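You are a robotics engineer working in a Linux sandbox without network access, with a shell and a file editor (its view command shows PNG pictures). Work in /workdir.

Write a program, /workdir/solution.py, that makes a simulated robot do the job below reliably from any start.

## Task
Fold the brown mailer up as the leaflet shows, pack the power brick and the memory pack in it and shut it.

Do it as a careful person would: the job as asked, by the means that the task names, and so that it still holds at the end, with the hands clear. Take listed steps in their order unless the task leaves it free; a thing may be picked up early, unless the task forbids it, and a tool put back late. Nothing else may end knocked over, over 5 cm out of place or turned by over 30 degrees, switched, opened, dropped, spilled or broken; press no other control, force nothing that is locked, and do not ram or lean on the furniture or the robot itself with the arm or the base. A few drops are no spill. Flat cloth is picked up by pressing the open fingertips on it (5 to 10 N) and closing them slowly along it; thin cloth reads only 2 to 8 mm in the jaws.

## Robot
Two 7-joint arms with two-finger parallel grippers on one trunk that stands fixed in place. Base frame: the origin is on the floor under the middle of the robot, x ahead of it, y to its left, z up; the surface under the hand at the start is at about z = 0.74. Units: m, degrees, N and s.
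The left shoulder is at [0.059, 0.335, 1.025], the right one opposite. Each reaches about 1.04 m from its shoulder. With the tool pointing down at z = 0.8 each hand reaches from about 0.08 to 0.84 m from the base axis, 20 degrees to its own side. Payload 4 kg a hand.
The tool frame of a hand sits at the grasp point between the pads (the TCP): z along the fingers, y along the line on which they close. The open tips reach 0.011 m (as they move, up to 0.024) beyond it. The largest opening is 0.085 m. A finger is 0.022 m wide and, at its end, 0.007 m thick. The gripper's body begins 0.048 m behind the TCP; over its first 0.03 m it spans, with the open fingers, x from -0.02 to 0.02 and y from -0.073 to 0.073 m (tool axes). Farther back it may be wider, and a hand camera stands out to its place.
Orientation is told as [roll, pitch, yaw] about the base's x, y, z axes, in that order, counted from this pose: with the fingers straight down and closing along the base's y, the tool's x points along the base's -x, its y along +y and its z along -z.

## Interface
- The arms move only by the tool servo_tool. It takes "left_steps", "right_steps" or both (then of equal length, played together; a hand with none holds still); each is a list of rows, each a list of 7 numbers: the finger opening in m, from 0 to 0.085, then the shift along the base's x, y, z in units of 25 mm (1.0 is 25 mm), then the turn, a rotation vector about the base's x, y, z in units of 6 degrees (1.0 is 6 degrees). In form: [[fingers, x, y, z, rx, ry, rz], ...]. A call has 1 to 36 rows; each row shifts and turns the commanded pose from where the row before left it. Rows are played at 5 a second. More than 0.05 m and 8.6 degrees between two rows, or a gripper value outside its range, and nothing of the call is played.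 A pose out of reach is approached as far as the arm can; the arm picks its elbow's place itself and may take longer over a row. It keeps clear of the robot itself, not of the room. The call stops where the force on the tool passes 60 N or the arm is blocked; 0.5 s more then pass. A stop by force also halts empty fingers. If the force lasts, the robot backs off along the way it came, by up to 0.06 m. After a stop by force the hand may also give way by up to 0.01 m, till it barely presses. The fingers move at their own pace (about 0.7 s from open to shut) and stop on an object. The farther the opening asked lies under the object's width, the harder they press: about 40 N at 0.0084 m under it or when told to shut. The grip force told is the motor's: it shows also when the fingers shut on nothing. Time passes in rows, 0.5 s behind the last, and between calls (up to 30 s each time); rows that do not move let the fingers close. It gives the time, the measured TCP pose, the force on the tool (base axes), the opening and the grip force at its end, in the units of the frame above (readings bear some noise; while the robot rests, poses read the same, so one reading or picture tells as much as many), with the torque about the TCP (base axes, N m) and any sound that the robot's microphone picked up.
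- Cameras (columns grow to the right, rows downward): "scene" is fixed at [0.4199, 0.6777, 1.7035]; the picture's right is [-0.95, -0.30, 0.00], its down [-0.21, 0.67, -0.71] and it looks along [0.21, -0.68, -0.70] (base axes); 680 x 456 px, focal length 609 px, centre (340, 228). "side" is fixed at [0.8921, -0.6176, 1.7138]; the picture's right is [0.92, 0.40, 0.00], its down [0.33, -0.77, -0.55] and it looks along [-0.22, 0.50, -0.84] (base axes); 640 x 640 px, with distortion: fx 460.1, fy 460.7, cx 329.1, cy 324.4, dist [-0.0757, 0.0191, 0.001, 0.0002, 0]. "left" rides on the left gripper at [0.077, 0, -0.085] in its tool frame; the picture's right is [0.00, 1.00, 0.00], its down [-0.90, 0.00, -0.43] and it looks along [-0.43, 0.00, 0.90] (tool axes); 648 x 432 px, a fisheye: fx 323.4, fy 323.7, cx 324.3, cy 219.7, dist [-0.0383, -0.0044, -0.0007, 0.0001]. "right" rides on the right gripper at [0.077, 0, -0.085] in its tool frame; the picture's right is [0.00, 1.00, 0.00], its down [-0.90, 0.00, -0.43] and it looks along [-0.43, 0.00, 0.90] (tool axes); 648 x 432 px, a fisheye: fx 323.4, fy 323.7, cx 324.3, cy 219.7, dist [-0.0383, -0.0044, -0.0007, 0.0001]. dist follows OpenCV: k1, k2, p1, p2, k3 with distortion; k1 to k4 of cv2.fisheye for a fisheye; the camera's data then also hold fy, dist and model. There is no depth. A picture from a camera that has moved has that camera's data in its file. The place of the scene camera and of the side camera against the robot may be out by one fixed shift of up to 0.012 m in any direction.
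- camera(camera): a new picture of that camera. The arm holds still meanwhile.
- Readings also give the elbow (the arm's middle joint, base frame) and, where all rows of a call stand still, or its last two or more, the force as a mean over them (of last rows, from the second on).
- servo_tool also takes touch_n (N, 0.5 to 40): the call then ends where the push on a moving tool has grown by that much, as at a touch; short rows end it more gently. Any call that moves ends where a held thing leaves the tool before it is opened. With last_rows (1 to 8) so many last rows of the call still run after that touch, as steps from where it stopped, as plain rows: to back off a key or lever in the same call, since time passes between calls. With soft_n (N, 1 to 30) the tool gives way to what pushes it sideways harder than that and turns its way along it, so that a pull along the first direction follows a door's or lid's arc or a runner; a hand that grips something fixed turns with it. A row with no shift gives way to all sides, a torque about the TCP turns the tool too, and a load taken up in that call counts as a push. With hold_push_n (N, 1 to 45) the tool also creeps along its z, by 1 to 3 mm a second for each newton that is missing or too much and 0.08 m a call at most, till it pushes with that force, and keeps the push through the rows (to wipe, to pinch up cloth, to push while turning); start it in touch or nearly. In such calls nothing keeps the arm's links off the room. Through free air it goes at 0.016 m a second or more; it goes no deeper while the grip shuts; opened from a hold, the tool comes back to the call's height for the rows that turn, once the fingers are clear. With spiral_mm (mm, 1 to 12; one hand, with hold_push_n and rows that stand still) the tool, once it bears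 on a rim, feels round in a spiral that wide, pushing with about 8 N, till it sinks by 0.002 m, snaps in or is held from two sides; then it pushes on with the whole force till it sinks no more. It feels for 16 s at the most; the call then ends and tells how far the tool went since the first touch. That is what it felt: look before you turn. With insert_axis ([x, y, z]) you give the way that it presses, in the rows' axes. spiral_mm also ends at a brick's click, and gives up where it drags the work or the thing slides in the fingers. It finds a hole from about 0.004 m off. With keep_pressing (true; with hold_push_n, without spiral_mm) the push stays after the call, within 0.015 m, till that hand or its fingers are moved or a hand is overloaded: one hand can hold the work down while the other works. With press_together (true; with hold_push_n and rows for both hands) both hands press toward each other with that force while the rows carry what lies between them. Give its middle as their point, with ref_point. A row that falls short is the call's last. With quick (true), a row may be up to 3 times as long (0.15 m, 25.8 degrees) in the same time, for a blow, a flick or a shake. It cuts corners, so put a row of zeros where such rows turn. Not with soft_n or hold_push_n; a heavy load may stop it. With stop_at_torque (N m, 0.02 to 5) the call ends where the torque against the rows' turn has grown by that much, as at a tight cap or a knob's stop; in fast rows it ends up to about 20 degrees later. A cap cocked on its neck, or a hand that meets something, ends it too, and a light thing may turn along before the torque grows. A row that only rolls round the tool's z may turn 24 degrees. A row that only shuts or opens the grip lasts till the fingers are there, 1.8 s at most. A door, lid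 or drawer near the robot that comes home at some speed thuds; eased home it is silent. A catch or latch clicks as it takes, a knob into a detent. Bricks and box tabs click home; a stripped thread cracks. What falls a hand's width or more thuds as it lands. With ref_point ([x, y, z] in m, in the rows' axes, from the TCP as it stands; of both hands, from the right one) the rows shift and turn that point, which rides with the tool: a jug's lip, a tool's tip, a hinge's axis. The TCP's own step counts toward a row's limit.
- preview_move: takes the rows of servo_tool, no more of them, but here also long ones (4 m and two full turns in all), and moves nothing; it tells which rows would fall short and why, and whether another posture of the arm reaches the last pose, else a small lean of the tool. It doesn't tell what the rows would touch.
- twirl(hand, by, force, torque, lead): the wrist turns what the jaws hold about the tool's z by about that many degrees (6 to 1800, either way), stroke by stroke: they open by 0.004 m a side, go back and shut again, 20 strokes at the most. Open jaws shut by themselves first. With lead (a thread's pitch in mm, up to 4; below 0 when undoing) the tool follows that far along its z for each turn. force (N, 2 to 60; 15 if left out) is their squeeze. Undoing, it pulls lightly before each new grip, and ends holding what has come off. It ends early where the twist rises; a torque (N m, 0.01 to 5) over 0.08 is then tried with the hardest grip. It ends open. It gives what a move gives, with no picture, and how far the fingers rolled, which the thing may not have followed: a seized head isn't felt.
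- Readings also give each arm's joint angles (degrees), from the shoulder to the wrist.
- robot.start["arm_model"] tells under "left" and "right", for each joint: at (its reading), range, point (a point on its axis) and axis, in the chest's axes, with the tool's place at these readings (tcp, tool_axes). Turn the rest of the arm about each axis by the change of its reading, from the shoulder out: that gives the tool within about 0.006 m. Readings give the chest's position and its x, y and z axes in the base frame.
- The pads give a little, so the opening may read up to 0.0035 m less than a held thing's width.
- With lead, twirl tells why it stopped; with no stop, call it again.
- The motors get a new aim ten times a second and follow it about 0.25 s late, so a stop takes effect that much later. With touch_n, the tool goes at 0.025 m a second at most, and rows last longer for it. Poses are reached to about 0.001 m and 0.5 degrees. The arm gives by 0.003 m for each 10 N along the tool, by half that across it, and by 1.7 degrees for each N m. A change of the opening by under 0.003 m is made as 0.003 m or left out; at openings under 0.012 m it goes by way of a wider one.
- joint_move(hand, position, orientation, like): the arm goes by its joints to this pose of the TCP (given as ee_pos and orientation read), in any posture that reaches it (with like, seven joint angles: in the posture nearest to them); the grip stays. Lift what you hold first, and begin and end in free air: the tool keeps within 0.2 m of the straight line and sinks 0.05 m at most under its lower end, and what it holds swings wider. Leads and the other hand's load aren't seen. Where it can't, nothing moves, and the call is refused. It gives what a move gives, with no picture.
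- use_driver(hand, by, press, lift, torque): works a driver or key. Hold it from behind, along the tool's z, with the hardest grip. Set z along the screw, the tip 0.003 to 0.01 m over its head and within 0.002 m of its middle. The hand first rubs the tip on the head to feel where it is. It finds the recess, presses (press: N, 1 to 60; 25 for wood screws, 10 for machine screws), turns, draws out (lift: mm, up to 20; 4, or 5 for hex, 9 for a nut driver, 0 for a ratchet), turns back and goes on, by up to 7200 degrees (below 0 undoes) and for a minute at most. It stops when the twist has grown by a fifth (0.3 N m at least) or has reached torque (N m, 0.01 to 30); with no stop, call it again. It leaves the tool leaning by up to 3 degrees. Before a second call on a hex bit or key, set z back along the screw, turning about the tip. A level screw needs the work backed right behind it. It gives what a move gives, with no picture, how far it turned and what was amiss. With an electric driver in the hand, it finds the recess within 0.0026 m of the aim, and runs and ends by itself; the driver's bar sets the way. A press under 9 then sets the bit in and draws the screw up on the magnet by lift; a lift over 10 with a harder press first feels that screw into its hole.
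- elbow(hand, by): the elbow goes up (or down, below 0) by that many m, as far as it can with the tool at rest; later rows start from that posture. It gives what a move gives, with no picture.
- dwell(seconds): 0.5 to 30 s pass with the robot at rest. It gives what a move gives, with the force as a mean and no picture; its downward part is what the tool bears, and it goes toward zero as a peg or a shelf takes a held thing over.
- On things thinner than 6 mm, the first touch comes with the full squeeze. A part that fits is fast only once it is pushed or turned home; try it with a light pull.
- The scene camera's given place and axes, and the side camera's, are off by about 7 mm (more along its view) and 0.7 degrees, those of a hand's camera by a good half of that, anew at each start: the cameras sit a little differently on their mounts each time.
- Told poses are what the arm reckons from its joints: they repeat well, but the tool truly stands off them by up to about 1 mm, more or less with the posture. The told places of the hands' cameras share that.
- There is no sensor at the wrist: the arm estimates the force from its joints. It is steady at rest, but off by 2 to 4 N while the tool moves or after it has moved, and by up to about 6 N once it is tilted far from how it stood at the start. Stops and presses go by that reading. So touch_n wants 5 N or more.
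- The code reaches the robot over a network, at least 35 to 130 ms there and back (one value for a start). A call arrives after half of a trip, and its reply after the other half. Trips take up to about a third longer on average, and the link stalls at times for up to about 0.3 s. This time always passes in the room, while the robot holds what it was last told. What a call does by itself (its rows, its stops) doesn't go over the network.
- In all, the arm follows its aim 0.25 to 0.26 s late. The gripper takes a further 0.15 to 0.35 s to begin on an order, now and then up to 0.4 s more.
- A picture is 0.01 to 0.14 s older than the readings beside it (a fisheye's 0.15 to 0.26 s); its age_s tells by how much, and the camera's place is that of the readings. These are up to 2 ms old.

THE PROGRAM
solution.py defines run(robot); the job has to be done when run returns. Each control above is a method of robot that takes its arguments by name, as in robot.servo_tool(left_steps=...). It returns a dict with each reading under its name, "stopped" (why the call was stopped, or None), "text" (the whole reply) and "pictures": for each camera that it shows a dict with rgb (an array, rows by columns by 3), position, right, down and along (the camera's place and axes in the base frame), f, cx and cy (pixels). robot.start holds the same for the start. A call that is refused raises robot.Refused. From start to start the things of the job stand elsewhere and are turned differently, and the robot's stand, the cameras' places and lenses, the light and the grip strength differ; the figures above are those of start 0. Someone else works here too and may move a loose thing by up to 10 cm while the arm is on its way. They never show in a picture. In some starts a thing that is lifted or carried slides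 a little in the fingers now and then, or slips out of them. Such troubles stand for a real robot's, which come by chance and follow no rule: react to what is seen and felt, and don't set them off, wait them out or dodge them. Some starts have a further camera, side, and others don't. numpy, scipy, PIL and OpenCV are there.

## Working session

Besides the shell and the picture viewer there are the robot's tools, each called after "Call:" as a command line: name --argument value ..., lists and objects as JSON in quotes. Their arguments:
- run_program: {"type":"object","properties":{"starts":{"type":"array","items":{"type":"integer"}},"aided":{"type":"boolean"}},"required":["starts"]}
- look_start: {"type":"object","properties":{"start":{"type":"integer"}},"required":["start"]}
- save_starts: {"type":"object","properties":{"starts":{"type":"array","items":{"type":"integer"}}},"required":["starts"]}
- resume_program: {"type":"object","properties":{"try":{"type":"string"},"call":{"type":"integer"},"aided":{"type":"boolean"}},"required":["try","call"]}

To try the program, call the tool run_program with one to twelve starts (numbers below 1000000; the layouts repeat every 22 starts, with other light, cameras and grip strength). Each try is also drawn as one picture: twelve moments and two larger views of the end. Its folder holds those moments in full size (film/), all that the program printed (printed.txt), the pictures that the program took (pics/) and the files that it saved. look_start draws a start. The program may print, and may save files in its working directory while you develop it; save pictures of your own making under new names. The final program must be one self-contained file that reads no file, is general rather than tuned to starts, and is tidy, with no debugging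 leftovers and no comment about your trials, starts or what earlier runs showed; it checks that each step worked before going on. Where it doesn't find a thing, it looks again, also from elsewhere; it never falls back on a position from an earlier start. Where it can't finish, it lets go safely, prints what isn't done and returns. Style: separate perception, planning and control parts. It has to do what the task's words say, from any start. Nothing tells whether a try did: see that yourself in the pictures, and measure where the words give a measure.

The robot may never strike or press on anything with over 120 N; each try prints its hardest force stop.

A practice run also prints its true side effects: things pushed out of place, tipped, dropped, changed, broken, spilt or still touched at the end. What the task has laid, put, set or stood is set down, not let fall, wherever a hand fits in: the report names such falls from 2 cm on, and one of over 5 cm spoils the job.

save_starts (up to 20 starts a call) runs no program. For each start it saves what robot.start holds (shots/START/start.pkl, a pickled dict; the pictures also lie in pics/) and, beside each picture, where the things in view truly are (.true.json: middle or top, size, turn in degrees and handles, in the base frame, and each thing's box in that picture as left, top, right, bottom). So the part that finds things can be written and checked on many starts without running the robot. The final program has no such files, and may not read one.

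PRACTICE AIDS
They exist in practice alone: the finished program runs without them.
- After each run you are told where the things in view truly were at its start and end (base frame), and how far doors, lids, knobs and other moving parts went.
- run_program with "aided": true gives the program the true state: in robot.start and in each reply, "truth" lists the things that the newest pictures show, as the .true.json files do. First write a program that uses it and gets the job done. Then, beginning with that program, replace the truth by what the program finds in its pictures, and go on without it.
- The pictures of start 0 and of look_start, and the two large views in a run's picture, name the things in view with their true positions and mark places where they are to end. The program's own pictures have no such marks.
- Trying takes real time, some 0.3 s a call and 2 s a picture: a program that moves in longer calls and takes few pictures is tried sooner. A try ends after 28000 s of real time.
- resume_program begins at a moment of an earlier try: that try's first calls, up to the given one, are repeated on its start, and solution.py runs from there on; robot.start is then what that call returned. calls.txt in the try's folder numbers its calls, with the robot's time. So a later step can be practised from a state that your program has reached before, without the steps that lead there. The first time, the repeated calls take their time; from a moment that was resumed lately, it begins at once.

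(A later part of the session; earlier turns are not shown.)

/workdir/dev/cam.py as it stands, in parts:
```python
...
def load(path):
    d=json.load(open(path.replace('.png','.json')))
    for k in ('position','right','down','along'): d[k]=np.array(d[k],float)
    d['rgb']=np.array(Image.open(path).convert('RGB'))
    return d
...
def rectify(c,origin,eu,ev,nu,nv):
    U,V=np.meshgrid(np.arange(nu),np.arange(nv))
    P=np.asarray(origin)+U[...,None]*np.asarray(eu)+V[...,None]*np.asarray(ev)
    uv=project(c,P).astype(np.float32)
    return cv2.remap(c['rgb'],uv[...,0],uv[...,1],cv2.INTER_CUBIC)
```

View /workdir/view/a.png

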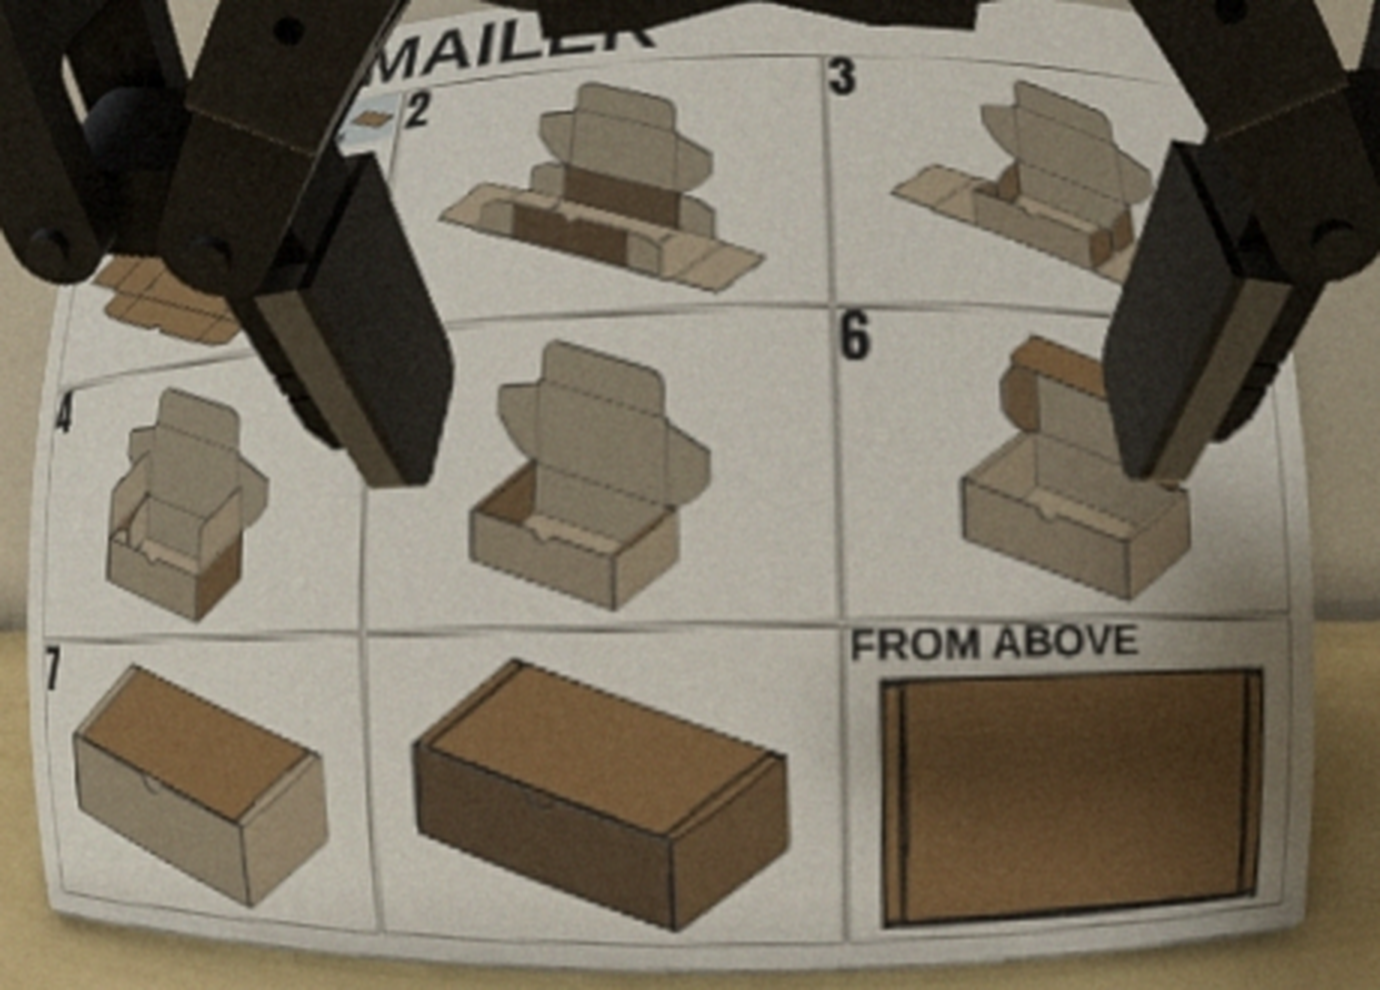

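```bash
cd /workdir; cat > dev/geo.py <<'E'
import json,glob,numpy as np,collections
acc=collections.defaultdict(lambda: collections.defaultdict(list))
for s in range(40):
    th={}
    for f in glob.glob(f'shots/{s}/pics/*.true.json'):
        for t in json.load(open(f))['things']: th[t['name']]=t
    m=th['brown mailer']; c=np.array(m['centre']); 
    a=np.radians(m['yaw'])
    # refine yaw with pivots
    ex=np.array([np.cos(a),np.sin(a),0]); ey=np.array([-np.sin(a),np.cos(a),0])
    for n,t in th.items():
        if 'mailer' not in n: continue
        for k in ('centre','pivot','top','handles','axis'):
            if k in t:
                p=np.array(t[k]).reshape(-1,3)[0]-(c if k!='axis' else 0)
                acc[n][k].append([p@ex,p@ey,p[2]])
        if 'shut_open' in t: acc[n]['so'].append(t['shut_open'])
for n,d in acc.items():
    print(n,{k:(np.round(np.mean(v,0)*(1000 if k not in('axis','so') else 1),1).tolist(),len(v)) for k,v in d.items()})
E
python3 dev/geo.py
python3 - <<'E'
import sys; sys.path.insert(0,'/workdir/dev')
from cam import *
import glob
fs=sorted(glob.glob('/workdir/runs/003_start0/pics/*_right.png'))
a=np.radians(-87.4); ex=np.array([np.cos(a),np.sin(a),0]); ey=np.array([-np.sin(a),np.cos(a),0]); c0=np.array([0.594,-0.115,0.743])
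res=0.0004
out=[]
for f in [fs[2+0],fs[1],fs[9],fs[10],fs[11],fs[13]]:
    c=load(f)
    r=rectify(c,c0-0.27*ex+0.36*ey,ex*res*2,-ey*res*2,675,650)
    out.append(r)
M=np.vstack([np.hstack(out[:3]),np.hstack(out[3:])])
Image.fromarray(M).save('/workdir/view/a.png')
E
```

```text
brown mailer {'centre': ([0.0, 0.0, 0.0], 40)}
brown mailer inside {'top': ([-0.1, 3.9, 2.0], 40)}
brown mailer right inner wall {'centre': ([211.7, 0.2, 0.0], 33), 'pivot': ([178.3, 0.1, 0.0], 33), 'handles': ([237.4, 0.2, 0.0], 33), 'axis': ([-0.0, -1.0, 0.0], 33), 'so': ([90.0, 0.0], 33)}
brown mailer right wall top {'centre': ([175.0, 0.1, 0.0], 33), 'pivot': ([171.3, 0.1, 0.0], 33), 'axis': ([-0.0, -1.0, 0.0], 33), 'so': ([90.0, 0.0], 33)}
brown mailer right front ear {'centre': ([127.7, -94.2, 0.0], 34), 'pivot': ([100.0, -96.2, 0.0], 34), 'handles': ([149.4, -90.1, 0.0], 34), 'axis': ([-0.0, -1.0, 0.0], 34), 'so': ([90.0, 0.0], 34)}
brown mailer right outer wall {'centre': ([137.4, 0.1, 0.0], 36), 'pivot': ([103.3, 0.1, 0.0], 36), 'axis': ([-0.0, -1.0, 0.0], 36), 'so': ([90.0, 0.0], 36)}
brown mailer right back ear {'centre': ([127.5, 94.3, 0.0], 28), 'pivot': ([99.9, 96.4, 0.0], 28), 'handles': ([149.4, 90.3, 0.0], 28), 'axis': ([-0.0, -1.0, 0.0], 28), 'so': ([90.0, 0.0], 28)}
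brown mailer front wall {'centre': ([0.0, -95.3, 0.0], 32), 'pivot': ([0.0, -61.4, 0.0], 32), 'axis': ([-1.0, 0.0, 0.0], 32), 'so': ([90.0, 0.0], 32)}
brown mailer right lid wing {'centre': ([117.6, 190.0, 0.0], 20), 'pivot': ([92.1, 188.0, 0.0], 20), 'handles': ([143.2, 202.4, 0.0], 20), 'axis': ([-0.0, -1.0, 0.0], 20), 'so': ([90.0, 0.0], 20)}
brown mailer left inner wall {'centre': ([-211.6, -0.5, 0.0], 24), 'pivot': ([-178.2, -0.3, 0.0], 24), 'handles': ([-237.3, -0.3, 0.0], 24), 'axis': ([-0.0, 1.0, 0.0], 24), 'so': ([90.0, 0.0], 24)}
brown mailer left wall top {'centre': ([-174.9, -0.4, 0.0], 26), 'pivot': ([-171.2, -0.3, 0.0], 26), 'axis': ([-0.0, 1.0, 0.0], 26), 'so': ([90.0, 0.0], 26)}
brown mailer left outer wall {'centre': ([-137.5, -0.1, 0.0], 27), 'pivot': ([-103.4, -0.1, 0.0], 27), 'axis': ([-0.0, 1.0, 0.0], 27), 'so': ([90.0, 0.0], 27)}
brown mailer left back ear {'centre': ([-127.6, 94.1, 0.0], 23), 'pivot': ([-100.0, 96.0, 0.0], 23), 'handles': ([-149.5, 90.2, 0.0], 23), 'axis': ([-0.0, 1.0, 0.0], 23), 'so': ([90.0, 0.0], 23)}
brown mailer left front ear {'centre': ([-127.3, -94.3, 0.0], 26), 'pivot': ([-99.7, -96.3, 0.0], 26), 'handles': ([-149.3, -90.4, 0.0], 26), 'axis': ([-0.0, 1.0, 0.0], 26), 'so': ([90.0, 0.0], 26)}
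brown mailer left lid wing {'centre': ([-117.6, 189.9, 0.0], 16), 'pivot': ([-92.3, 187.8, 0.0], 16), 'handles': ([-143.3, 202.2, 0.0], 16), 'axis': ([-0.0, 1.0, 0.0], 16), 'so': ([90.0, 0.0], 16)}
brown mailer back wall {'centre': ([-0.0, 95.7, 0.0], 31), 'pivot': ([-0.0, 61.4, 0.0], 31), 'axis': ([1.0, 0.0, 0.0], 31), 'so': ([90.0, 0.0], 31)}
brown mailer lid {'centre': ([-0.1, 189.5, 0.0], 15), 'pivot': ([0.1, 129.5, 0.0], 15), 'axis': ([1.0, -0.0, 0.0], 15), 'so': ([90.0, 0.0], 15)}
brown mailer tuck flap {'centre': ([-0.1, 279.7, 0.0], 9), 'pivot': ([-0.1, 249.0, 0.0], 9), 'handles': ([0.0, 302.3, 0.0], 9), 'axis': ([1.0, -0.0, 0.0], 9), 'so': ([90.0, 0.0], 9)}
```

View /workdir/view/a.png

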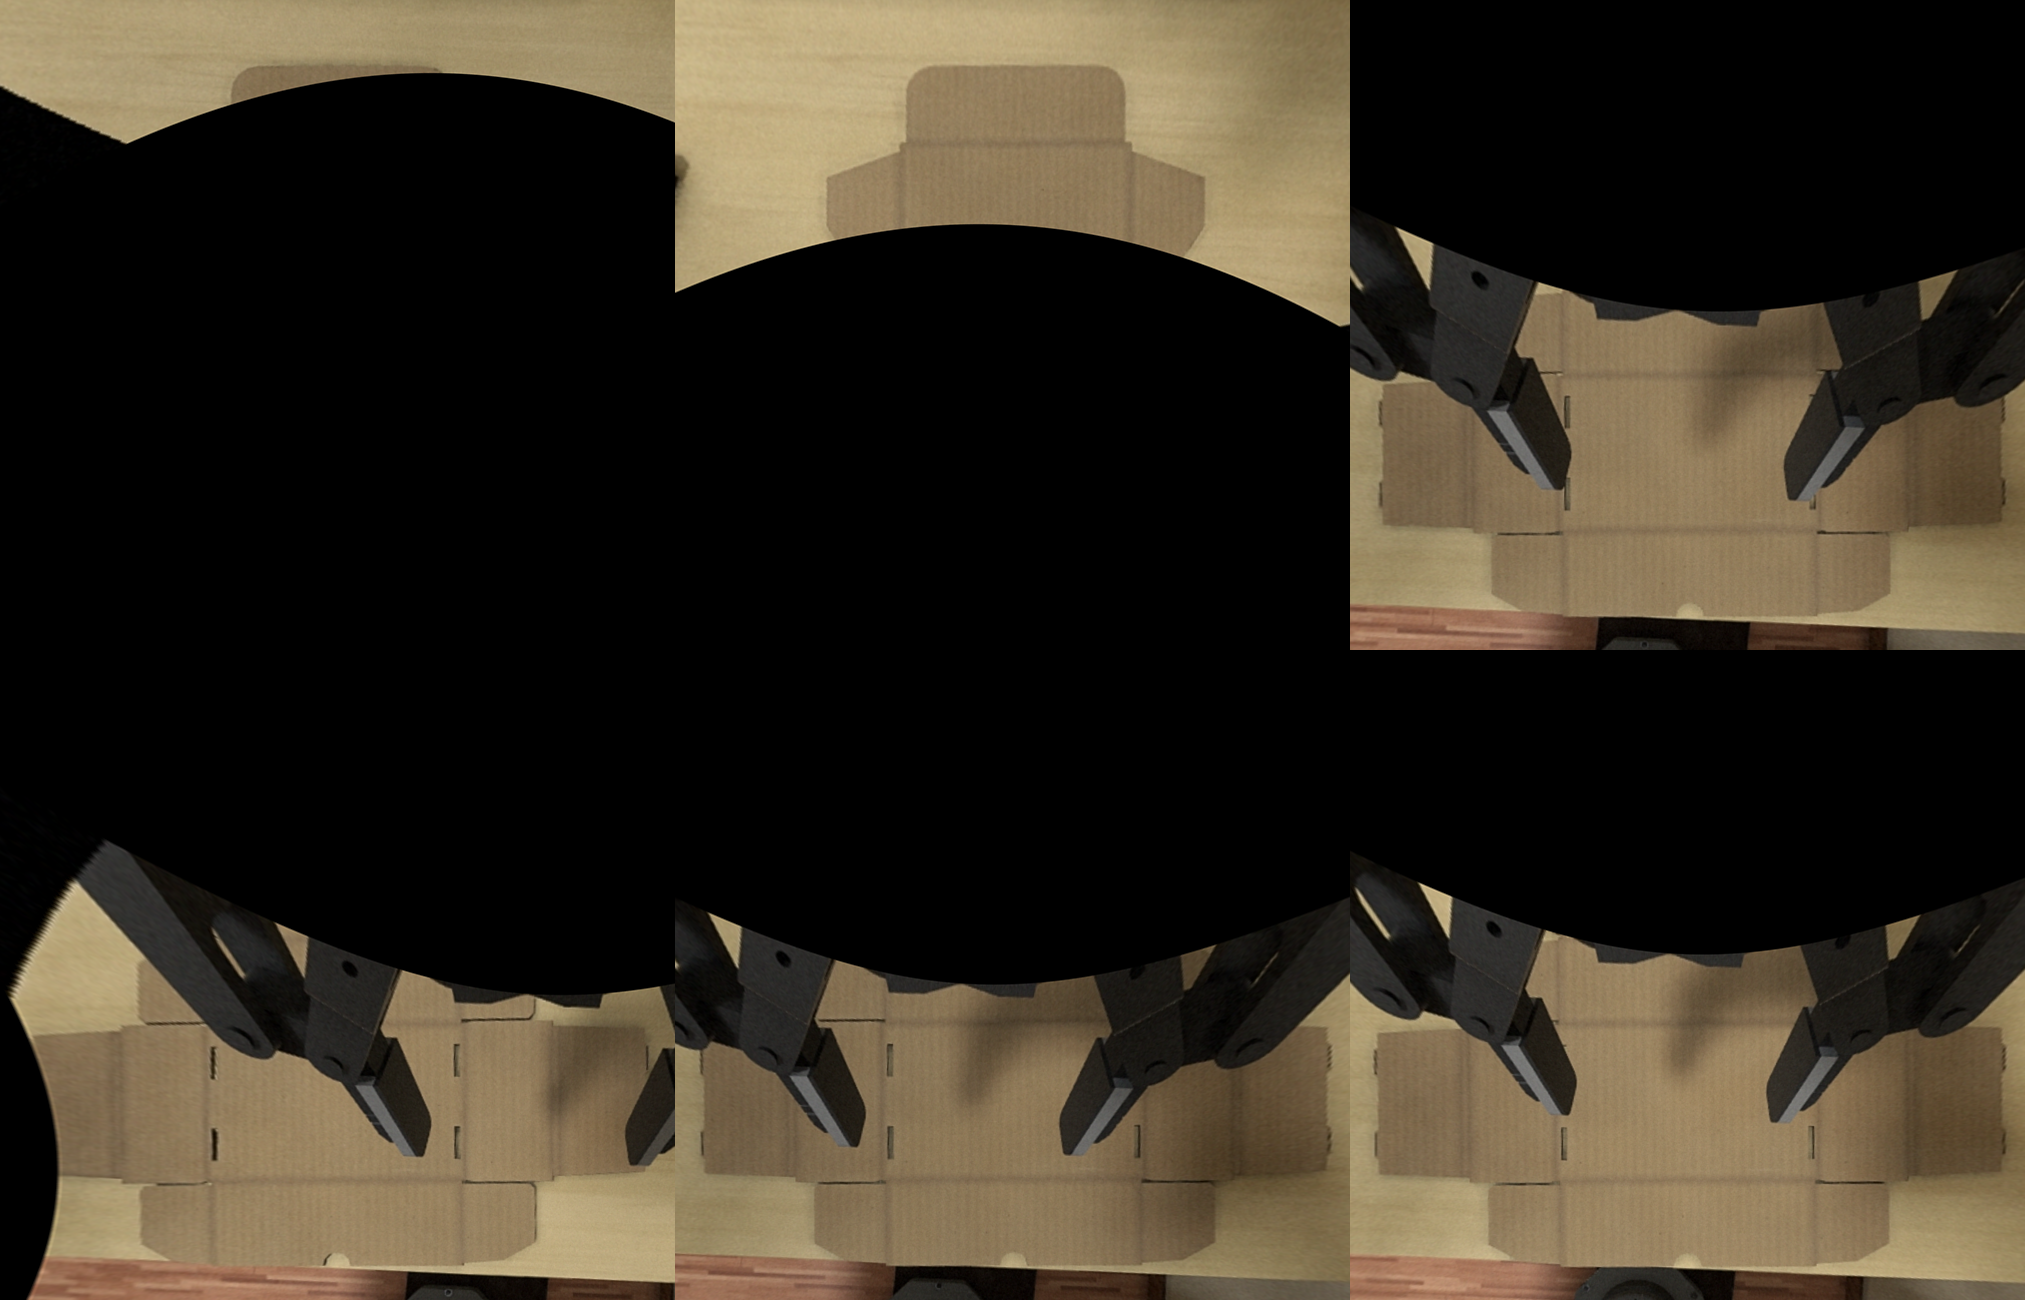

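```bash
cd /workdir; cat > dev/lib.py <<'E'
"""Development helpers (experiments only)."""
import numpy as np, pickle, json, os
from scipy.spatial.transform import Rotation as Rot
R0=np.diag([-1.,1.,-1.])
HANDS=('left','right')
def rpy(r,p,y): return Rot.from_euler('xyz',[r,p,y],degrees=True).as_matrix()@R0
def to_rpy(R): return Rot.from_matrix(R@R0).as_euler('xyz',degrees=True)
def rot(axis,deg):
    a=np.asarray(axis,float); return Rot.from_rotvec(a/np.linalg.norm(a)*deg,degrees=True).as_matrix()
def tip(g): return 0.011+np.sqrt(0.0575**2-(0.037-(0.0427-g/2))**2)-0.044
class Chain:
    def __init__(s,m,chest):
        s.at=np.radians(m['at']); s.rng=np.radians(m['range']); s.pt=np.array(m['point'])+chest; s.ax=np.array(m['axis']); s.ax/=np.linalg.norm(s.ax,axis=1)[:,None]
        s.tcp=np.array(m['tcp'])+chest; s.R=np.array(m['tool_axes']).T
    def fk(s,q,full=False):
        R=np.eye(3); t=np.zeros(3); P=[];A=[]
        for i in range(7):
            a=s.ax[i]; d=q[i]-s.at[i]; K=np.array([[0,-a[2],a[1]],[a[2],0,-a[0]],[-a[1],a[0],0]])
            Ri=np.eye(3)+np.sin(d)*K+(1-np.cos(d))*K@K
            P.append(R@s.pt[i]+t); A.append(R@a)
            t=R@(s.pt[i]-Ri@s.pt[i])+t; R=R@Ri
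        p=R@s.tcp+t
        return (p,R@s.R,np.array(P),np.array(A))
    def ik(s,p,R,q0,it=60):
        q=np.array(q0,float)
        for _ in range(it):
            pp,RR,P,A=s.fk(q)
            e=np.r_[p-pp,0.3*Rot.from_matrix(R@RR.T).as_rotvec()]
            if np.linalg.norm(e)<1e-4: break
            J=np.vstack([np.cross(A,pp-P).T,0.3*A.T])
            w=np.ones(7)
            for _ in range(3):
                dq=w*((J*w).T@np.linalg.solve((J*w)@(J*w).T+1e-4*np.eye(6),e))
                bad=((q+dq>s.rng[:,1])&(dq>0)|(q+dq<s.rng[:,0])&(dq<0))&(w>0.01)
                if not bad.any(): break
                w[bad]=0.0
            q=np.clip(q+dq*min(1,0.3/(np.abs(dq).max()+1e-9)),s.rng[:,0],s.rng[:,1])
        return q,np.linalg.norm(e)
class Rig:
    def __init__(s,robot):
        s.r=robot; s.last=robot.start; s.n=0
        if 'left_ee_pos' not in s.last: s.last=robot.dwell(seconds=0.5)
        s.cmd={}; s.g={}
        for h in HANDS: s.sync(h); s.g[h]=min(0.085,max(0.0,s.last[h+'_gripper_width']))
        s.truth={}; s.upd(s.last)
    def upd(s,r):
        for t in r.get('truth',[]) or []: s.truth[t['name'].replace('brown mailer ','')]=dict(t,n=s.n)
    def meas(s,h): return np.array(s.last[h+'_ee_pos']),rpy(*s.last[h+'_orientation'])
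    def sync(s,h): s.cmd[h]=s.meas(h)
    def force(s,h): return np.array(s.last[h+'_contact_force'])
    def note(s,r,tag=''):
        s.n+=1; s.upd(r)
        if 'left_ee_pos' in r: s.last=r
        known=('ee_pos','orientation','contact_force','torque','gripper_','joint angles','elbow','chest','t:')
        for l in r['text'].split('\n'):
            if not any(k in l.split(':')[0]+':' for k in known) and 'allow a turn' not in l and l!='taken': print('   !',tag,l[:300])
        return r
    def move(s,left=None,right=None,v=0.03,w=7,hold=0,**kw):
        """left/right: lists of (p,R,g) way points (equal length if both)."""
        paths={h:p for h,p in (('left',left),('right',right)) if p}
        rows={h:[] for h in paths}; cur={h:(*s.cmd[h],s.g[h]) for h in paths}
        for i in range(max(map(len,paths.values()))):
            seg={}
            for h,P in paths.items():
                p,R,g=P[min(i,len(P)-1)]
                p=cur[h][0] if p is None else np.array(p,float); R=cur[h][1] if R is None else R; g=cur[h][2] if g is None else g
                seg[h]=(p-cur[h][0],Rot.from_matrix(R@cur[h][1].T).as_rotvec(degrees=True),g); cur[h]=(p,R,g)
            n=int(max(max(1,np.ceil(np.linalg.norm(d)/v-1e-6),np.ceil(np.linalg.norm(a)/w-1e-6)) for d,a,g in seg.values()))
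            for h,(d,a,g) in seg.items(): rows[h]+=[[float(g),*map(float,d/n/0.025),*map(float,a/n/6)]]*n
        for h in paths: rows[h]+=[[float(cur[h][2]),0,0,0,0,0,0]]*hold
        N=len(next(iter(rows.values())))
        for a in range(0,N,36):
            r=s.note(s.r.servo_tool(**{h+'_steps':rows[h][a:a+36] for h in rows},**kw))
            short=any('out of reach' in k for k in r)
            if r['stopped'] or short: break
        for h in paths:
            s.g[h]=cur[h][2]
            if r['stopped'] or short or 'hold_push_n' in kw or 'soft_n' in kw: s.sync(h)
            else: s.cmd[h]=cur[h][:2]
        return r
    def jmove(s,h,p,R,like=None):
        kw={} if like is None else {'like':[float(x) for x in like]}
        r=s.note(s.r.joint_move(hand=h,position=[float(x) for x in p],orientation=[float(x) for x in to_rpy(R)],**kw)); s.cmd[h]=(np.array(p),R); return r
    def dwell(s,t): return s.note(s.r.dwell(seconds=t))
    def pic(s,*cams):
        out=[s.note(s.r.camera(camera=c))['pictures'][c] for c in cams]
        return out
    def angles(s,fresh=4):
        ab=lambda n:''.join(w[0] for w in n.split()).upper() if ' ' in n else n
        return ' '.join(f"{ab(n)}={t['now']:.0f}" for n,t in sorted(s.truth.items()) if 'now' in t and t['n']>s.n-fresh)
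    def frame(s):
        m=s.truth['brown mailer']; c=np.array(m['centre'],float); c[2]=0.74
        return c,rot([0,0,1],m['yaw'])
    def show(s,tag,F=None):
        o=f"[{s.n}] t={s.last['t']} {tag}:"
        for h in HANDS:
            p,R=s.meas(h); f=s.force(h)
            if F is not None: p=F[1].T@(p-F[0]); f=F[1].T@f
            o+=f" {h[0].upper()} p={np.round(p*1000,1).tolist()} f={np.round(f,1).tolist()} g={s.last[h+'_gripper_width']*1000:.1f}"
        m=s.truth.get('brown mailer')
        print(o); 
        if m: print('      ',m['centre'],m['yaw'],m.get('tilt'),s.angles(1))
E
cat > solution.py <<'E'
import sys; sys.path.insert(0,'/workdir/dev')
from lib import *
def run(robot):
    g=Rig(robot); F=g.frame(); F=(F[0],rot([0,0,1],-87.4))
    W=lambda x,y,z: F[0]+F[1]@np.array([x,y,z])/1000
    # hand orientation: tool x along mailer direction a (deg)
    O=lambda a: F[1]@rot([0,0,1],a+180)@R0
    print(to_rpy(O(0)),to_rpy(O(180)))
    g.move(left=[(W(-100,0,250),O(180),0.05)],right=[(W(260,0,200),O(0),0.0)])
    g.move(left=[(W(-40,0,50),None,None)],right=[(W(275,0,50),None,None)])
    g.show('above',F); print(g.last['left_joint angles'],g.last['right_joint angles'])
    g.move(left=[(W(-40,0,15),None,None)],touch_n=6,v=0.004); g.show('ltouch',F)
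    g.move(left=[(None,None,None)],hold=5,hold_push_n=20,keep_pressing=True); g.show('lpress',F)
    g.move(right=[(W(275,0,15),None,None)],touch_n=6,v=0.004); g.show('rtouch',F)
    g.dwell(0.5); g.show('dwell',F)
    g.move(right=[(None,None,None)],hold=2); g.show('zero',F)
    g.move(right=[(g.cmd['right'][0]+[0,0,0.001],None,None)],hold=2); g.show('up1',F)
    g.move(right=[(g.cmd['right'][0]+[0,0,0.001],None,None)],hold=2); g.show('up1',F)
    g.pic('right','side')
    g.move(right=[(g.cmd['right'][0]+F[1]@[-0.03,0,0],None,None)],touch_n=6,v=0.002); g.show('edge',F)
    g.dwell(0.5); g.show('dwell',F)
    g.pic('right','side')
    for i in range(6):
        g.move(right=[(g.cmd['right'][0]+F[1]@[-0.0003*(i+1),0,0.005],None,None)],v=0.0025,hold=2); g.pic('side'); g.show('lift',F)
    g.pic('right','left','scene')
E
```

```text
(no output)
```

Call:
run_program --starts '[0]' --aided true

```text
start 0: the program ran to its end; ended at 36 s after 30 calls; force stops 0; side effects: mailer is still touched; mailer right inner is still touched; picture: runs/004_start0/film.png
truly, at the start (base frame, m): brown mailer middle [0.594, -0.115, 0.741], turned -87.0 degrees; power brick middle [0.768, 0.203, 0.752], turned 158.0 degrees; brown mailer inside top [0.598, -0.114, 0.743], turned -87.0 degrees; memory pack middle [0.815, -0.488, 0.749], turned 138.0 degrees; brown mailer right inner wall middle [0.604, -0.326, 0.741], turned to 0.0 degrees (shut 90.0, open 0.0); brown mailer right wall top middle [0.602, -0.289, 0.741], turned to 0.0 degrees (shut 90.0, open 0.0); brown mailer right front ear middle [0.506, -0.246, 0.741], turned to -0.0 degrees (shut 90.0, open 0.0); brown mailer right outer wall middle [0.6, -0.252, 0.741], turned to 0.0 degrees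 (shut 90.0, open 0.0); brown mailer right back ear middle [0.694, -0.238, 0.741], turned to 0.0 degrees (shut 90.0, open 0.0); brown mailer front wall middle [0.499, -0.119, 0.741], turned to 0.0 degrees (shut 90.0, open 0.0); brown mailer right lid wing middle [0.789, -0.223, 0.741], turned to 0.0 degrees (shut 90.0, open 0.0)
truly, at the end (base frame, m): brown mailer middle [0.595, -0.115, 0.741], turned -87.0 degrees; power brick middle [0.768, 0.203, 0.752], turned 158.0 degrees; brown mailer inside top [0.599, -0.115, 0.743], turned -87.0 degrees; memory pack middle [0.815, -0.488, 0.749], turned 138.0 degrees; brown mailer right inner wall middle [0.604, -0.324, 0.761], turned to 5.7 degrees (shut 90.0, open 0.0); brown mailer right wall top middle [0.603, -0.289, 0.75], turned to 6.1 degrees (shut 90.0, open 0.0); brown mailer left outer wall middle [0.589, 0.022, 0.741], turned to 0.0 degrees (shut 90.0, open 0.0); brown mailer back wall middle [0.69, -0.111, 0.741], turned to 0.0 degrees (shut 90.0, open 0.0); brown mailer front wall middle [0.5, -0.119, 0.742], turned to 0.0 degrees (shut 90.0, open 0.0); brown mailer right outer wall middle [0.601, -0.252, 0.745], turned to 6.6 degrees (shut 90.0, open 0.0); brown mailer left back ear middle [0.683, 0.016, 0.741], turned to 0.0 degrees (shut 90.0, open 0.0); brown mailer left front ear middle [0.495, 0.008, 0.742], turned to 0.0 degrees (shut 90.0, open 0.0); brown mailer left wall top middle [0.587, 0.06, 0.742], turned to -0.0 degrees (shut 90.0, open 0.0); brown mailer right front ear middle [0.506, -0.247, 0.742], turned to 0.0 degrees (shut 90.0, open 0.0); brown mailer right back ear middle [0.695, -0.238, 0.742], turned to 0.0 degrees (shut 90.0, open 0.0); brown mailer left inner wall middle [0.586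, 0.096, 0.742], turned to -0.0 degrees (shut 90.0, open 0.0)
truly, parts that move: brown mailer right inner wall turns from 90 (shut) to 0 (open) degrees: 0 at the start, 0 to 5.7 on the way, 5.7 at the end; brown mailer right wall top turns from 90 (shut) to 0 (open) degrees: 0 at the start, 0 to 6.1 on the way, 6.1 at the end; brown mailer right front ear turns from 90 (shut) to 0 (open) degrees: -0 at the start, -0 to -0 on the way, 0 at the end; brown mailer right outer wall turns from 90 (shut) to 0 (open) degrees: 0 at the start, 0 to 6.6 on the way, 6.6 at the end; brown mailer right back ear turns from 90 (shut) to 0 (open) degrees: 0 at the start, 0 to 0 on the way, 0 at the end; brown mailer front wall turns from 90 (shut) to 0 (open) degrees: 0 at the start, 0 to 0 on the way, 0 at the end; brown mailer right lid wing turns from 90 (shut) to 0 (open) degrees: 0 at the start, 0 to 0 on the way, 0 at the end; brown mailer left outer wall turns from 90 (shut) to 0 (open) degrees: 0 at the start, 0 to 0 on the way, 0 at the end
BE=0 RFE=0 RIW=-0 ROW=0 RWT=-0
   !  left_mean force: [-5.89, 2.11, 20.33]
   !  left_still pressing with: 20
   !  right_mean force: [0.02, -0.92, 0.22]
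[13] t=24.6 dwell: L p=[-39.0, 1.2, 23.2] f=[-2.5, -5.8, 20.3] g=51.9 R p=[255.2, 0.0, 24.6] f=[0.9, -0.2, 0.4] g=0.0
       [0.595, -0.115, 0.741] -87.0 0 BW=0 FW=0 LBE=0 LFE=0 LIW=-0 LOW=0 LWT=-0 RBE=0 RFE=0 RIW=-0 ROW=0 RWT=-0
   !  left_mean force: [-5.86, 2.08, 20.28]
   !  left_still pressing with: 20
   !  right_mean force: [0.04, -1.27, 0.11]
[17] t=26.4 lift: L p=[-39.0, 1.2, 23.2] f=[-2.4, -5.7, 20.3] g=51.9 R p=[255.2, -0.1, 29.3] f=[1.1, -0.0, 0.0] g=0.0
       [0.595, -0.115, 0.741] -87.0 0 BW=0 FW=0 LBE=0 LFE=0 LIW=-0 LOW=0 LWT=-0 RBE=0 RFE=0 RIW=0 ROW=2 RWT=0
   !  left_mean force: [-5.79, 2.04, 20.25]
   !  left_still pressing with: 20
   !  right_mean force: [-1.1, -2.19, -0.54]
[19] t=28.1 lift: L p=[-39.0, 1.2, 23.2] f=[-2.3, -5.6, 20.2] g=51.9 R p=[254.7, -0.1, 34.9] f=[2.2, -1.3, -0.5] g=0.0
       [0.595, -0.115, 0.741] -87.0 0 BW=0 FW=0 LBE=0 LFE=0 LIW=-0 LOW=0 LWT=-0 RBE=0 RFE=0 RIW=1 ROW=3 RWT=2
   !  left_mean force: [-5.75, 2.08, 20.24]
   !  left_still pressing with: 20
   !  right_mean force: [-1.03, -1.61, -0.14]
[21] t=29.8 lift: L p=[-38.9, 1.2, 23.2] f=[-2.4, -5.6, 20.3] g=51.9 R p=[254.2, -0.2, 40.0] f=[1.5, -1.1, -0.1] g=0.0
       [0.595, -0.115, 0.741] -87.0 0 BW=0 FW=0 LBE=0 LFE=0 LIW=-0 LOW=0 LWT=-0 RBE=0 RFE=0 RIW=2 ROW=4 RWT=2
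   !  left_mean force: [-5.74, 2.05, 20.29]
   !  left_still pressing with: 20
   !  right_mean force: [-0.26, -3.46, -0.06]
[23] t=31.6 lift: L p=[-38.9, 1.3, 23.2] f=[-2.4, -5.6, 20.3] g=51.9 R p=[253.2, -0.3, 44.9] f=[3.2, -0.4, -0.1] g=0.0
       [0.595, -0.115, 0.741] -87.0 0 BW=0 FW=0 LBE=0 LFE=0 LIW=-0 LOW=0 LWT=-0 RBE=0 RFE=0 RIW=4 ROW=4 RWT=4
   !  left_mean force: [-5.68, 2.02, 20.29]
   !  left_still pressing with: 20
   !  right_mean force: [-0.32, -3.06, -0.26]
[25] t=33.3 lift: L p=[-38.9, 1.3, 23.2] f=[-2.2, -5.5, 20.3] g=51.9 R p=[252.4, -0.4, 50.2] f=[3.2, -0.3, 0.0] g=0.0
       [0.595, -0.115, 0.741] -87.0 0 BW=0 FW=0 LBE=0 LFE=0 LIW=-0 LOW=0 LWT=-0 RBE=0 RFE=0 RIW=5 ROW=6 RWT=5
   !  left_mean force: [-5.7, 2.06, 20.27]
   !  left_still pressing with: 20
   !  right_mean force: [2.61, -3.45, -0.94]
[27] t=35.0 lift: L p=[-38.9, 1.3, 23.2] f=[-2.4, -5.6, 20.2] g=51.9 R p=[250.9, -0.3, 55.7] f=[3.3, 2.5, -1.1] g=0.0
       [0.595, -0.115, 0.741] -87.0 0 BW=0 FW=0 LBE=0 LFE=0 LIW=-0 LOW=0 LWT=-0 RBE=0 RFE=0 RIW=6 ROW=7 RWT=6
```

```bash
cd /workdir; grep -v "mean force\|still press" runs/004_start0/printed.txt | head -30 | cut -c1-200; python3 - <<'E'
from PIL import Image
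import glob
fs=sorted(glob.glob('runs/004_start0/pics/*.png'))
print(fs[-8:])
r=[f for f in fs if 'right' in f]; 
M=Image.new('RGB',(648*2,432*2))
M.paste(Image.open(r[-2]),(0,0)); M.paste(Image.open(r[-1]),(648,0))
M.paste(Image.open([f for f in fs if 'left' in f][-1]),(0,432))
M.paste(Image.open([f for f in fs if 'scene' in f][-1]),(648,432))
M.save('view/a.png')
E
```

```text
[ 0.   0.  92.6] [  0.    0.  -87.4]
[2] t=7.6 above: L p=[-39.6, -0.9, 49.8] f=[1.6, -0.1, 0.2] g=50.5 R p=[274.7, 0.9, 50.8] f=[0.0, -1.2, -0.8] g=0.0
       [0.594, -0.115, 0.741] -87.0 0 BW=-0 FW=0 LBE=0 LFE=-0 LIW=0 LOW=0 LWT=0 RBE=0 RFE=-0 RIW=0 ROW=0 RWT=0
[38.8, 63.3, 4.5, 48.0, -4.3, 69.0, -127.9] [9.0, 50.2, 27.7, 83.5, -26.7, 53.0, -61.1]
   !  stopped in row 9 (left hand): the force on the tool changed by as much as was asked; the commanded pose now lies on the row's line, as far along as the tool got
[3] t=10.0 ltouch: L p=[-39.6, -0.2, 23.9] f=[2.2, -1.8, 1.5] g=50.5 R p=[274.7, 1.0, 51.0] f=[-0.8, -1.2, 0.0] g=0.0
       [0.594, -0.115, 0.741] -87.0 0 BW=-0 FW=0 LBE=0 LFE=0 LIW=-0 LOW=0 LWT=-0 RBE=0 RFE=-0 RIW=-0 ROW=0 RWT=-0
[4] t=11.8 lpress: L p=[-39.2, 1.0, 23.2] f=[-2.8, -6.1, 20.5] g=51.9 R p=[274.6, 0.7, 51.3] f=[-0.7, -1.1, -0.3] g=0.0
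       [0.595, -0.115, 0.741] -87.0 0 BW=0 FW=0 LBE=0 LFE=0 LIW=-0 LOW=0 LWT=-0 RBE=0 RFE=0 RIW=-0 ROW=0 RWT=-0
   !  stopped in row 9 (right hand): the force on the tool changed by as much as was asked; the commanded pose now lies on the row's line, as far along as the tool got
[5] t=14.3 rtouch: L p=[-39.1, 1.0, 23.2] f=[-2.7, -6.1, 20.5] g=51.9 R p=[274.9, 0.6, 23.8] f=[-0.1, 0.0, 1.0] g=0.0
       [0.595, -0.115, 0.741] -87.0 0 BW=0 FW=0 LBE=0 LFE=0 LIW=-0 LOW=0 LWT=-0 RBE=0 RFE=0 RIW=-0 ROW=0 RWT=-0
[6] t=15.4 dwell: L p=[-39.1, 1.0, 23.2] f=[-2.7, -6.0, 20.5] g=51.9 R p=[274.9, 0.6, 24.0] f=[0.3, -1.0, 1.5] g=0.0
       [0.595, -0.115, 0.741] -87.0 0 BW=0 FW=0 LBE=0 LFE=0 LIW=-0 LOW=0 LWT=-0 RBE=0 RFE=0 RIW=-0 ROW=0 RWT=-0
[7] t=17.4 zero: L p=[-39.1, 1.1, 23.2] f=[-2.5, -5.8, 20.1] g=51.9 R p=[274.8, 0.4, 23.8] f=[0.3, -0.7, 5.0] g=0.0
       [0.595, -0.115, 0.741] -87.0 0 BW=0 FW=0 LBE=0 LFE=0 LIW=-0 LOW=0 LWT=-0 RBE=0 RFE=0 RIW=-0 ROW=0 RWT=-0
[8] t=18.6 up1: L p=[-39.1, 1.1, 23.2] f=[-2.5, -5.9, 20.4] g=51.9 R p=[274.8, 0.3, 23.8] f=[0.4, 0.2, 3.5] g=0.0
       [0.595, -0.115, 0.741] -87.0 0 BW=0 FW=0 LBE=0 LFE=0 LIW=-0 LOW=0 LWT=-0 RBE=0 RFE=0 RIW=-0 ROW=0 RWT=-0
[9] t=19.8 up1: L p=[-39.1, 1.1, 23.2] f=[-2.5, -5.9, 20.4] g=51.9 R p=[275.6, 0.3, 24.0] f=[0.7, -0.2, 1.3] g=0.0
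       [0.595, -0.115, 0.741] -87.0 0 BW=0 FW=0 LBE=0 LFE=0 LIW=-0 LOW=0 LWT=-0 RBE=0 RFE=0 RIW=-0 ROW=0 RWT=-0
   !  stopped in row 14 (right hand): the force on the tool changed by as much as was asked; the commanded pose now lies on the row's line, as far along as the tool got
[12] t=23.4 edge: L p=[-39.0, 1.2, 23.2] f=[-2.4, -5.9, 20.4] g=51.9 R p=[255.4, 0.2, 25.1] f=[1.0, -0.0, 0.1] g=0.0
       [0.595, -0.115, 0.741] -87.0 0 BW=0 FW=0 LBE=0 LFE=0 LIW=-0 LOW=0 LWT=-0 RBE=0 RFE=0 RIW=-0 ROW=0 RWT=-0
[13] t=24.6 dwell: L p=[-39.0, 1.2, 23.2] f=[-2.5, -5.8, 20.3] g=51.9 R p=[255.2, 0.0, 24.6] f=[0.9, -0.2, 0.4] g=0.0
       [0.595, -0.115, 0.741] -87.0 0 BW=0 FW=0 LBE=0 LFE=0 LIW=-0 LOW=0 LWT=-0 RBE=0 RFE=0 RIW=-0 ROW=0 RWT=-0
[17] t=26.4 lift: L p=[-39.0, 1.2, 23.2] f=[-2.4, -5.7, 20.3] g=51.9 R p=[255.2, -0.1, 29.3] f=[1.1, -0.0, 0.0] g=0.0
       [0.595, -0.115, 0.741] -87.0 0 BW=0 FW=0 LBE=0 LFE=0 LIW=-0 LOW=0 LWT=-0 RBE=0 RFE=0 RIW=0 ROW=2 RWT=0
[19] t=28.1 lift: L p=[-39.0, 1.2, 23.2] f=[-2.3, -5.6, 20.2] g=51.9 R p=[254.7, -0.1, 34.9] f=[2.2, -1.3, -0.5] g=0.0
       [0.595, -0.115, 0.741] -87.0 0 BW=0 FW=0 LBE=0 LFE=0 LIW=-0 LOW=0 LWT=-0 RBE=0 RFE=0 RIW=1 ROW=3 RWT=2
[21] t=29.8 lift: L p=[-38.9, 1.2, 23.2] f=[-2.4, -5.6, 20.3] g=51.9 R p=[254.2, -0.2, 40.0] f=[1.5, -1.1, -0.1] g=0.0
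['runs/004_start0/pics/023_side.png', 'runs/004_start0/pics/025_side.png', 'runs/004_start0/pics/028_side.png', 'runs/004_start0/pics/030_side.png', 'runs/004_start0/pics/032_side.png', 'runs/004_start0/pics/033_right.png', 'runs/004_start0/pics/034_left.png', 'runs/004_start0/pics/035_scene.png']
```

View /workdir/view/a.png

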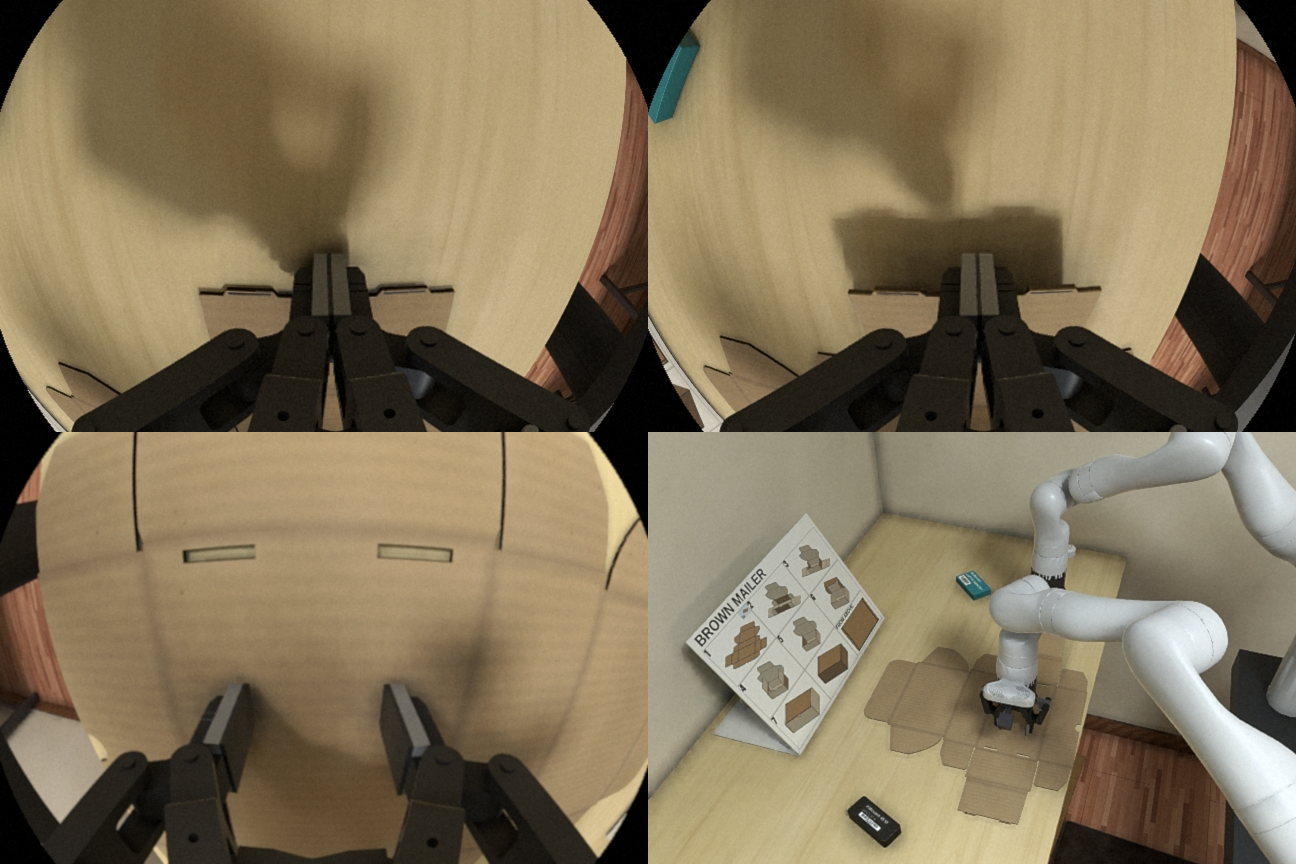

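```bash
cd /workdir; sed -i "s/known=('ee_pos',/known=('mean force','still pressing','ee_pos',/" dev/lib.py; cat > solution.py <<'E'
import sys; sys.path.insert(0,'/workdir/dev')
from lib import *
def run(robot):
    g=Rig(robot); F=g.frame(); F=(F[0],rot([0,0,1],-87.4))
    W=lambda x,y,z: F[0]+F[1]@np.array([x,y,z])/1000
    O=lambda a: F[1]@rot([0,0,1],a+180)@R0
    g.move(left=[(W(-140,0,250),O(180),0.05)],right=[(W(150,-145,200),O(0),0.0)])
    g.move(left=[(W(-137,0,35),None,None)],right=[(W(50,-150,50),O(90),None)])
    g.move(left=[(W(-137,0,15),None,None)],touch_n=6,v=0.004)
    g.move(left=[(None,None,None)],hold=5,hold_push_n=25,keep_pressing=True); g.show('lpress',F)
    g.move(right=[(W(50,-147,24.5),None,None)],hold=2);g.show('low',F)
    g.move(right=[(W(50,-129.4-11+1.5,24.5),None,None)],v=0.002,hold=2);g.show('edge',F)
    L=66.5
    arc=lambda t:(W(50,-61.4-L*np.cos(np.radians(t))-11,24.5+L*np.sin(np.radians(t))*0.9),None,None)
    g.move(right=[arc(t) for t in range(3,31,3)],hold=2); g.pic('side'); g.show('30',F)
    g.move(right=[arc(t) for t in range(33,46,3)],hold=2); g.pic('side'); g.show('45',F)
    def push(t,h=45):
        t=np.radians(t); return (W(50,-61.4-h/np.tan(t)-11-1.3,24+h if t>np.pi/2 else 24+h),None,None)
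    for t in (70,90,110,125):
        g.move(right=[push(t)],v=0.01,hold=2); g.show(f'push {t}',F)
        g.move(right=[(W(50,-140,69),None,None)],v=0.02,hold=2); g.show('release',F)
        g.dwell(3); g.show('3s',F)
    g.dwell(20); g.show('20s',F)
    g.move(right=[push(125),push(150,25)],v=0.01,hold=2); g.show(f'push 150',F)
    g.pic('side','left')
    g.move(right=[(W(50,-40,100),None,None)],v=0.02,hold=2); g.show('release',F)
    g.dwell(3); g.show('3s',F)
    g.dwell(20); g.show('20s',F)
    g.pic('right','left','scene','side')
E
```

```text
(no output)
```

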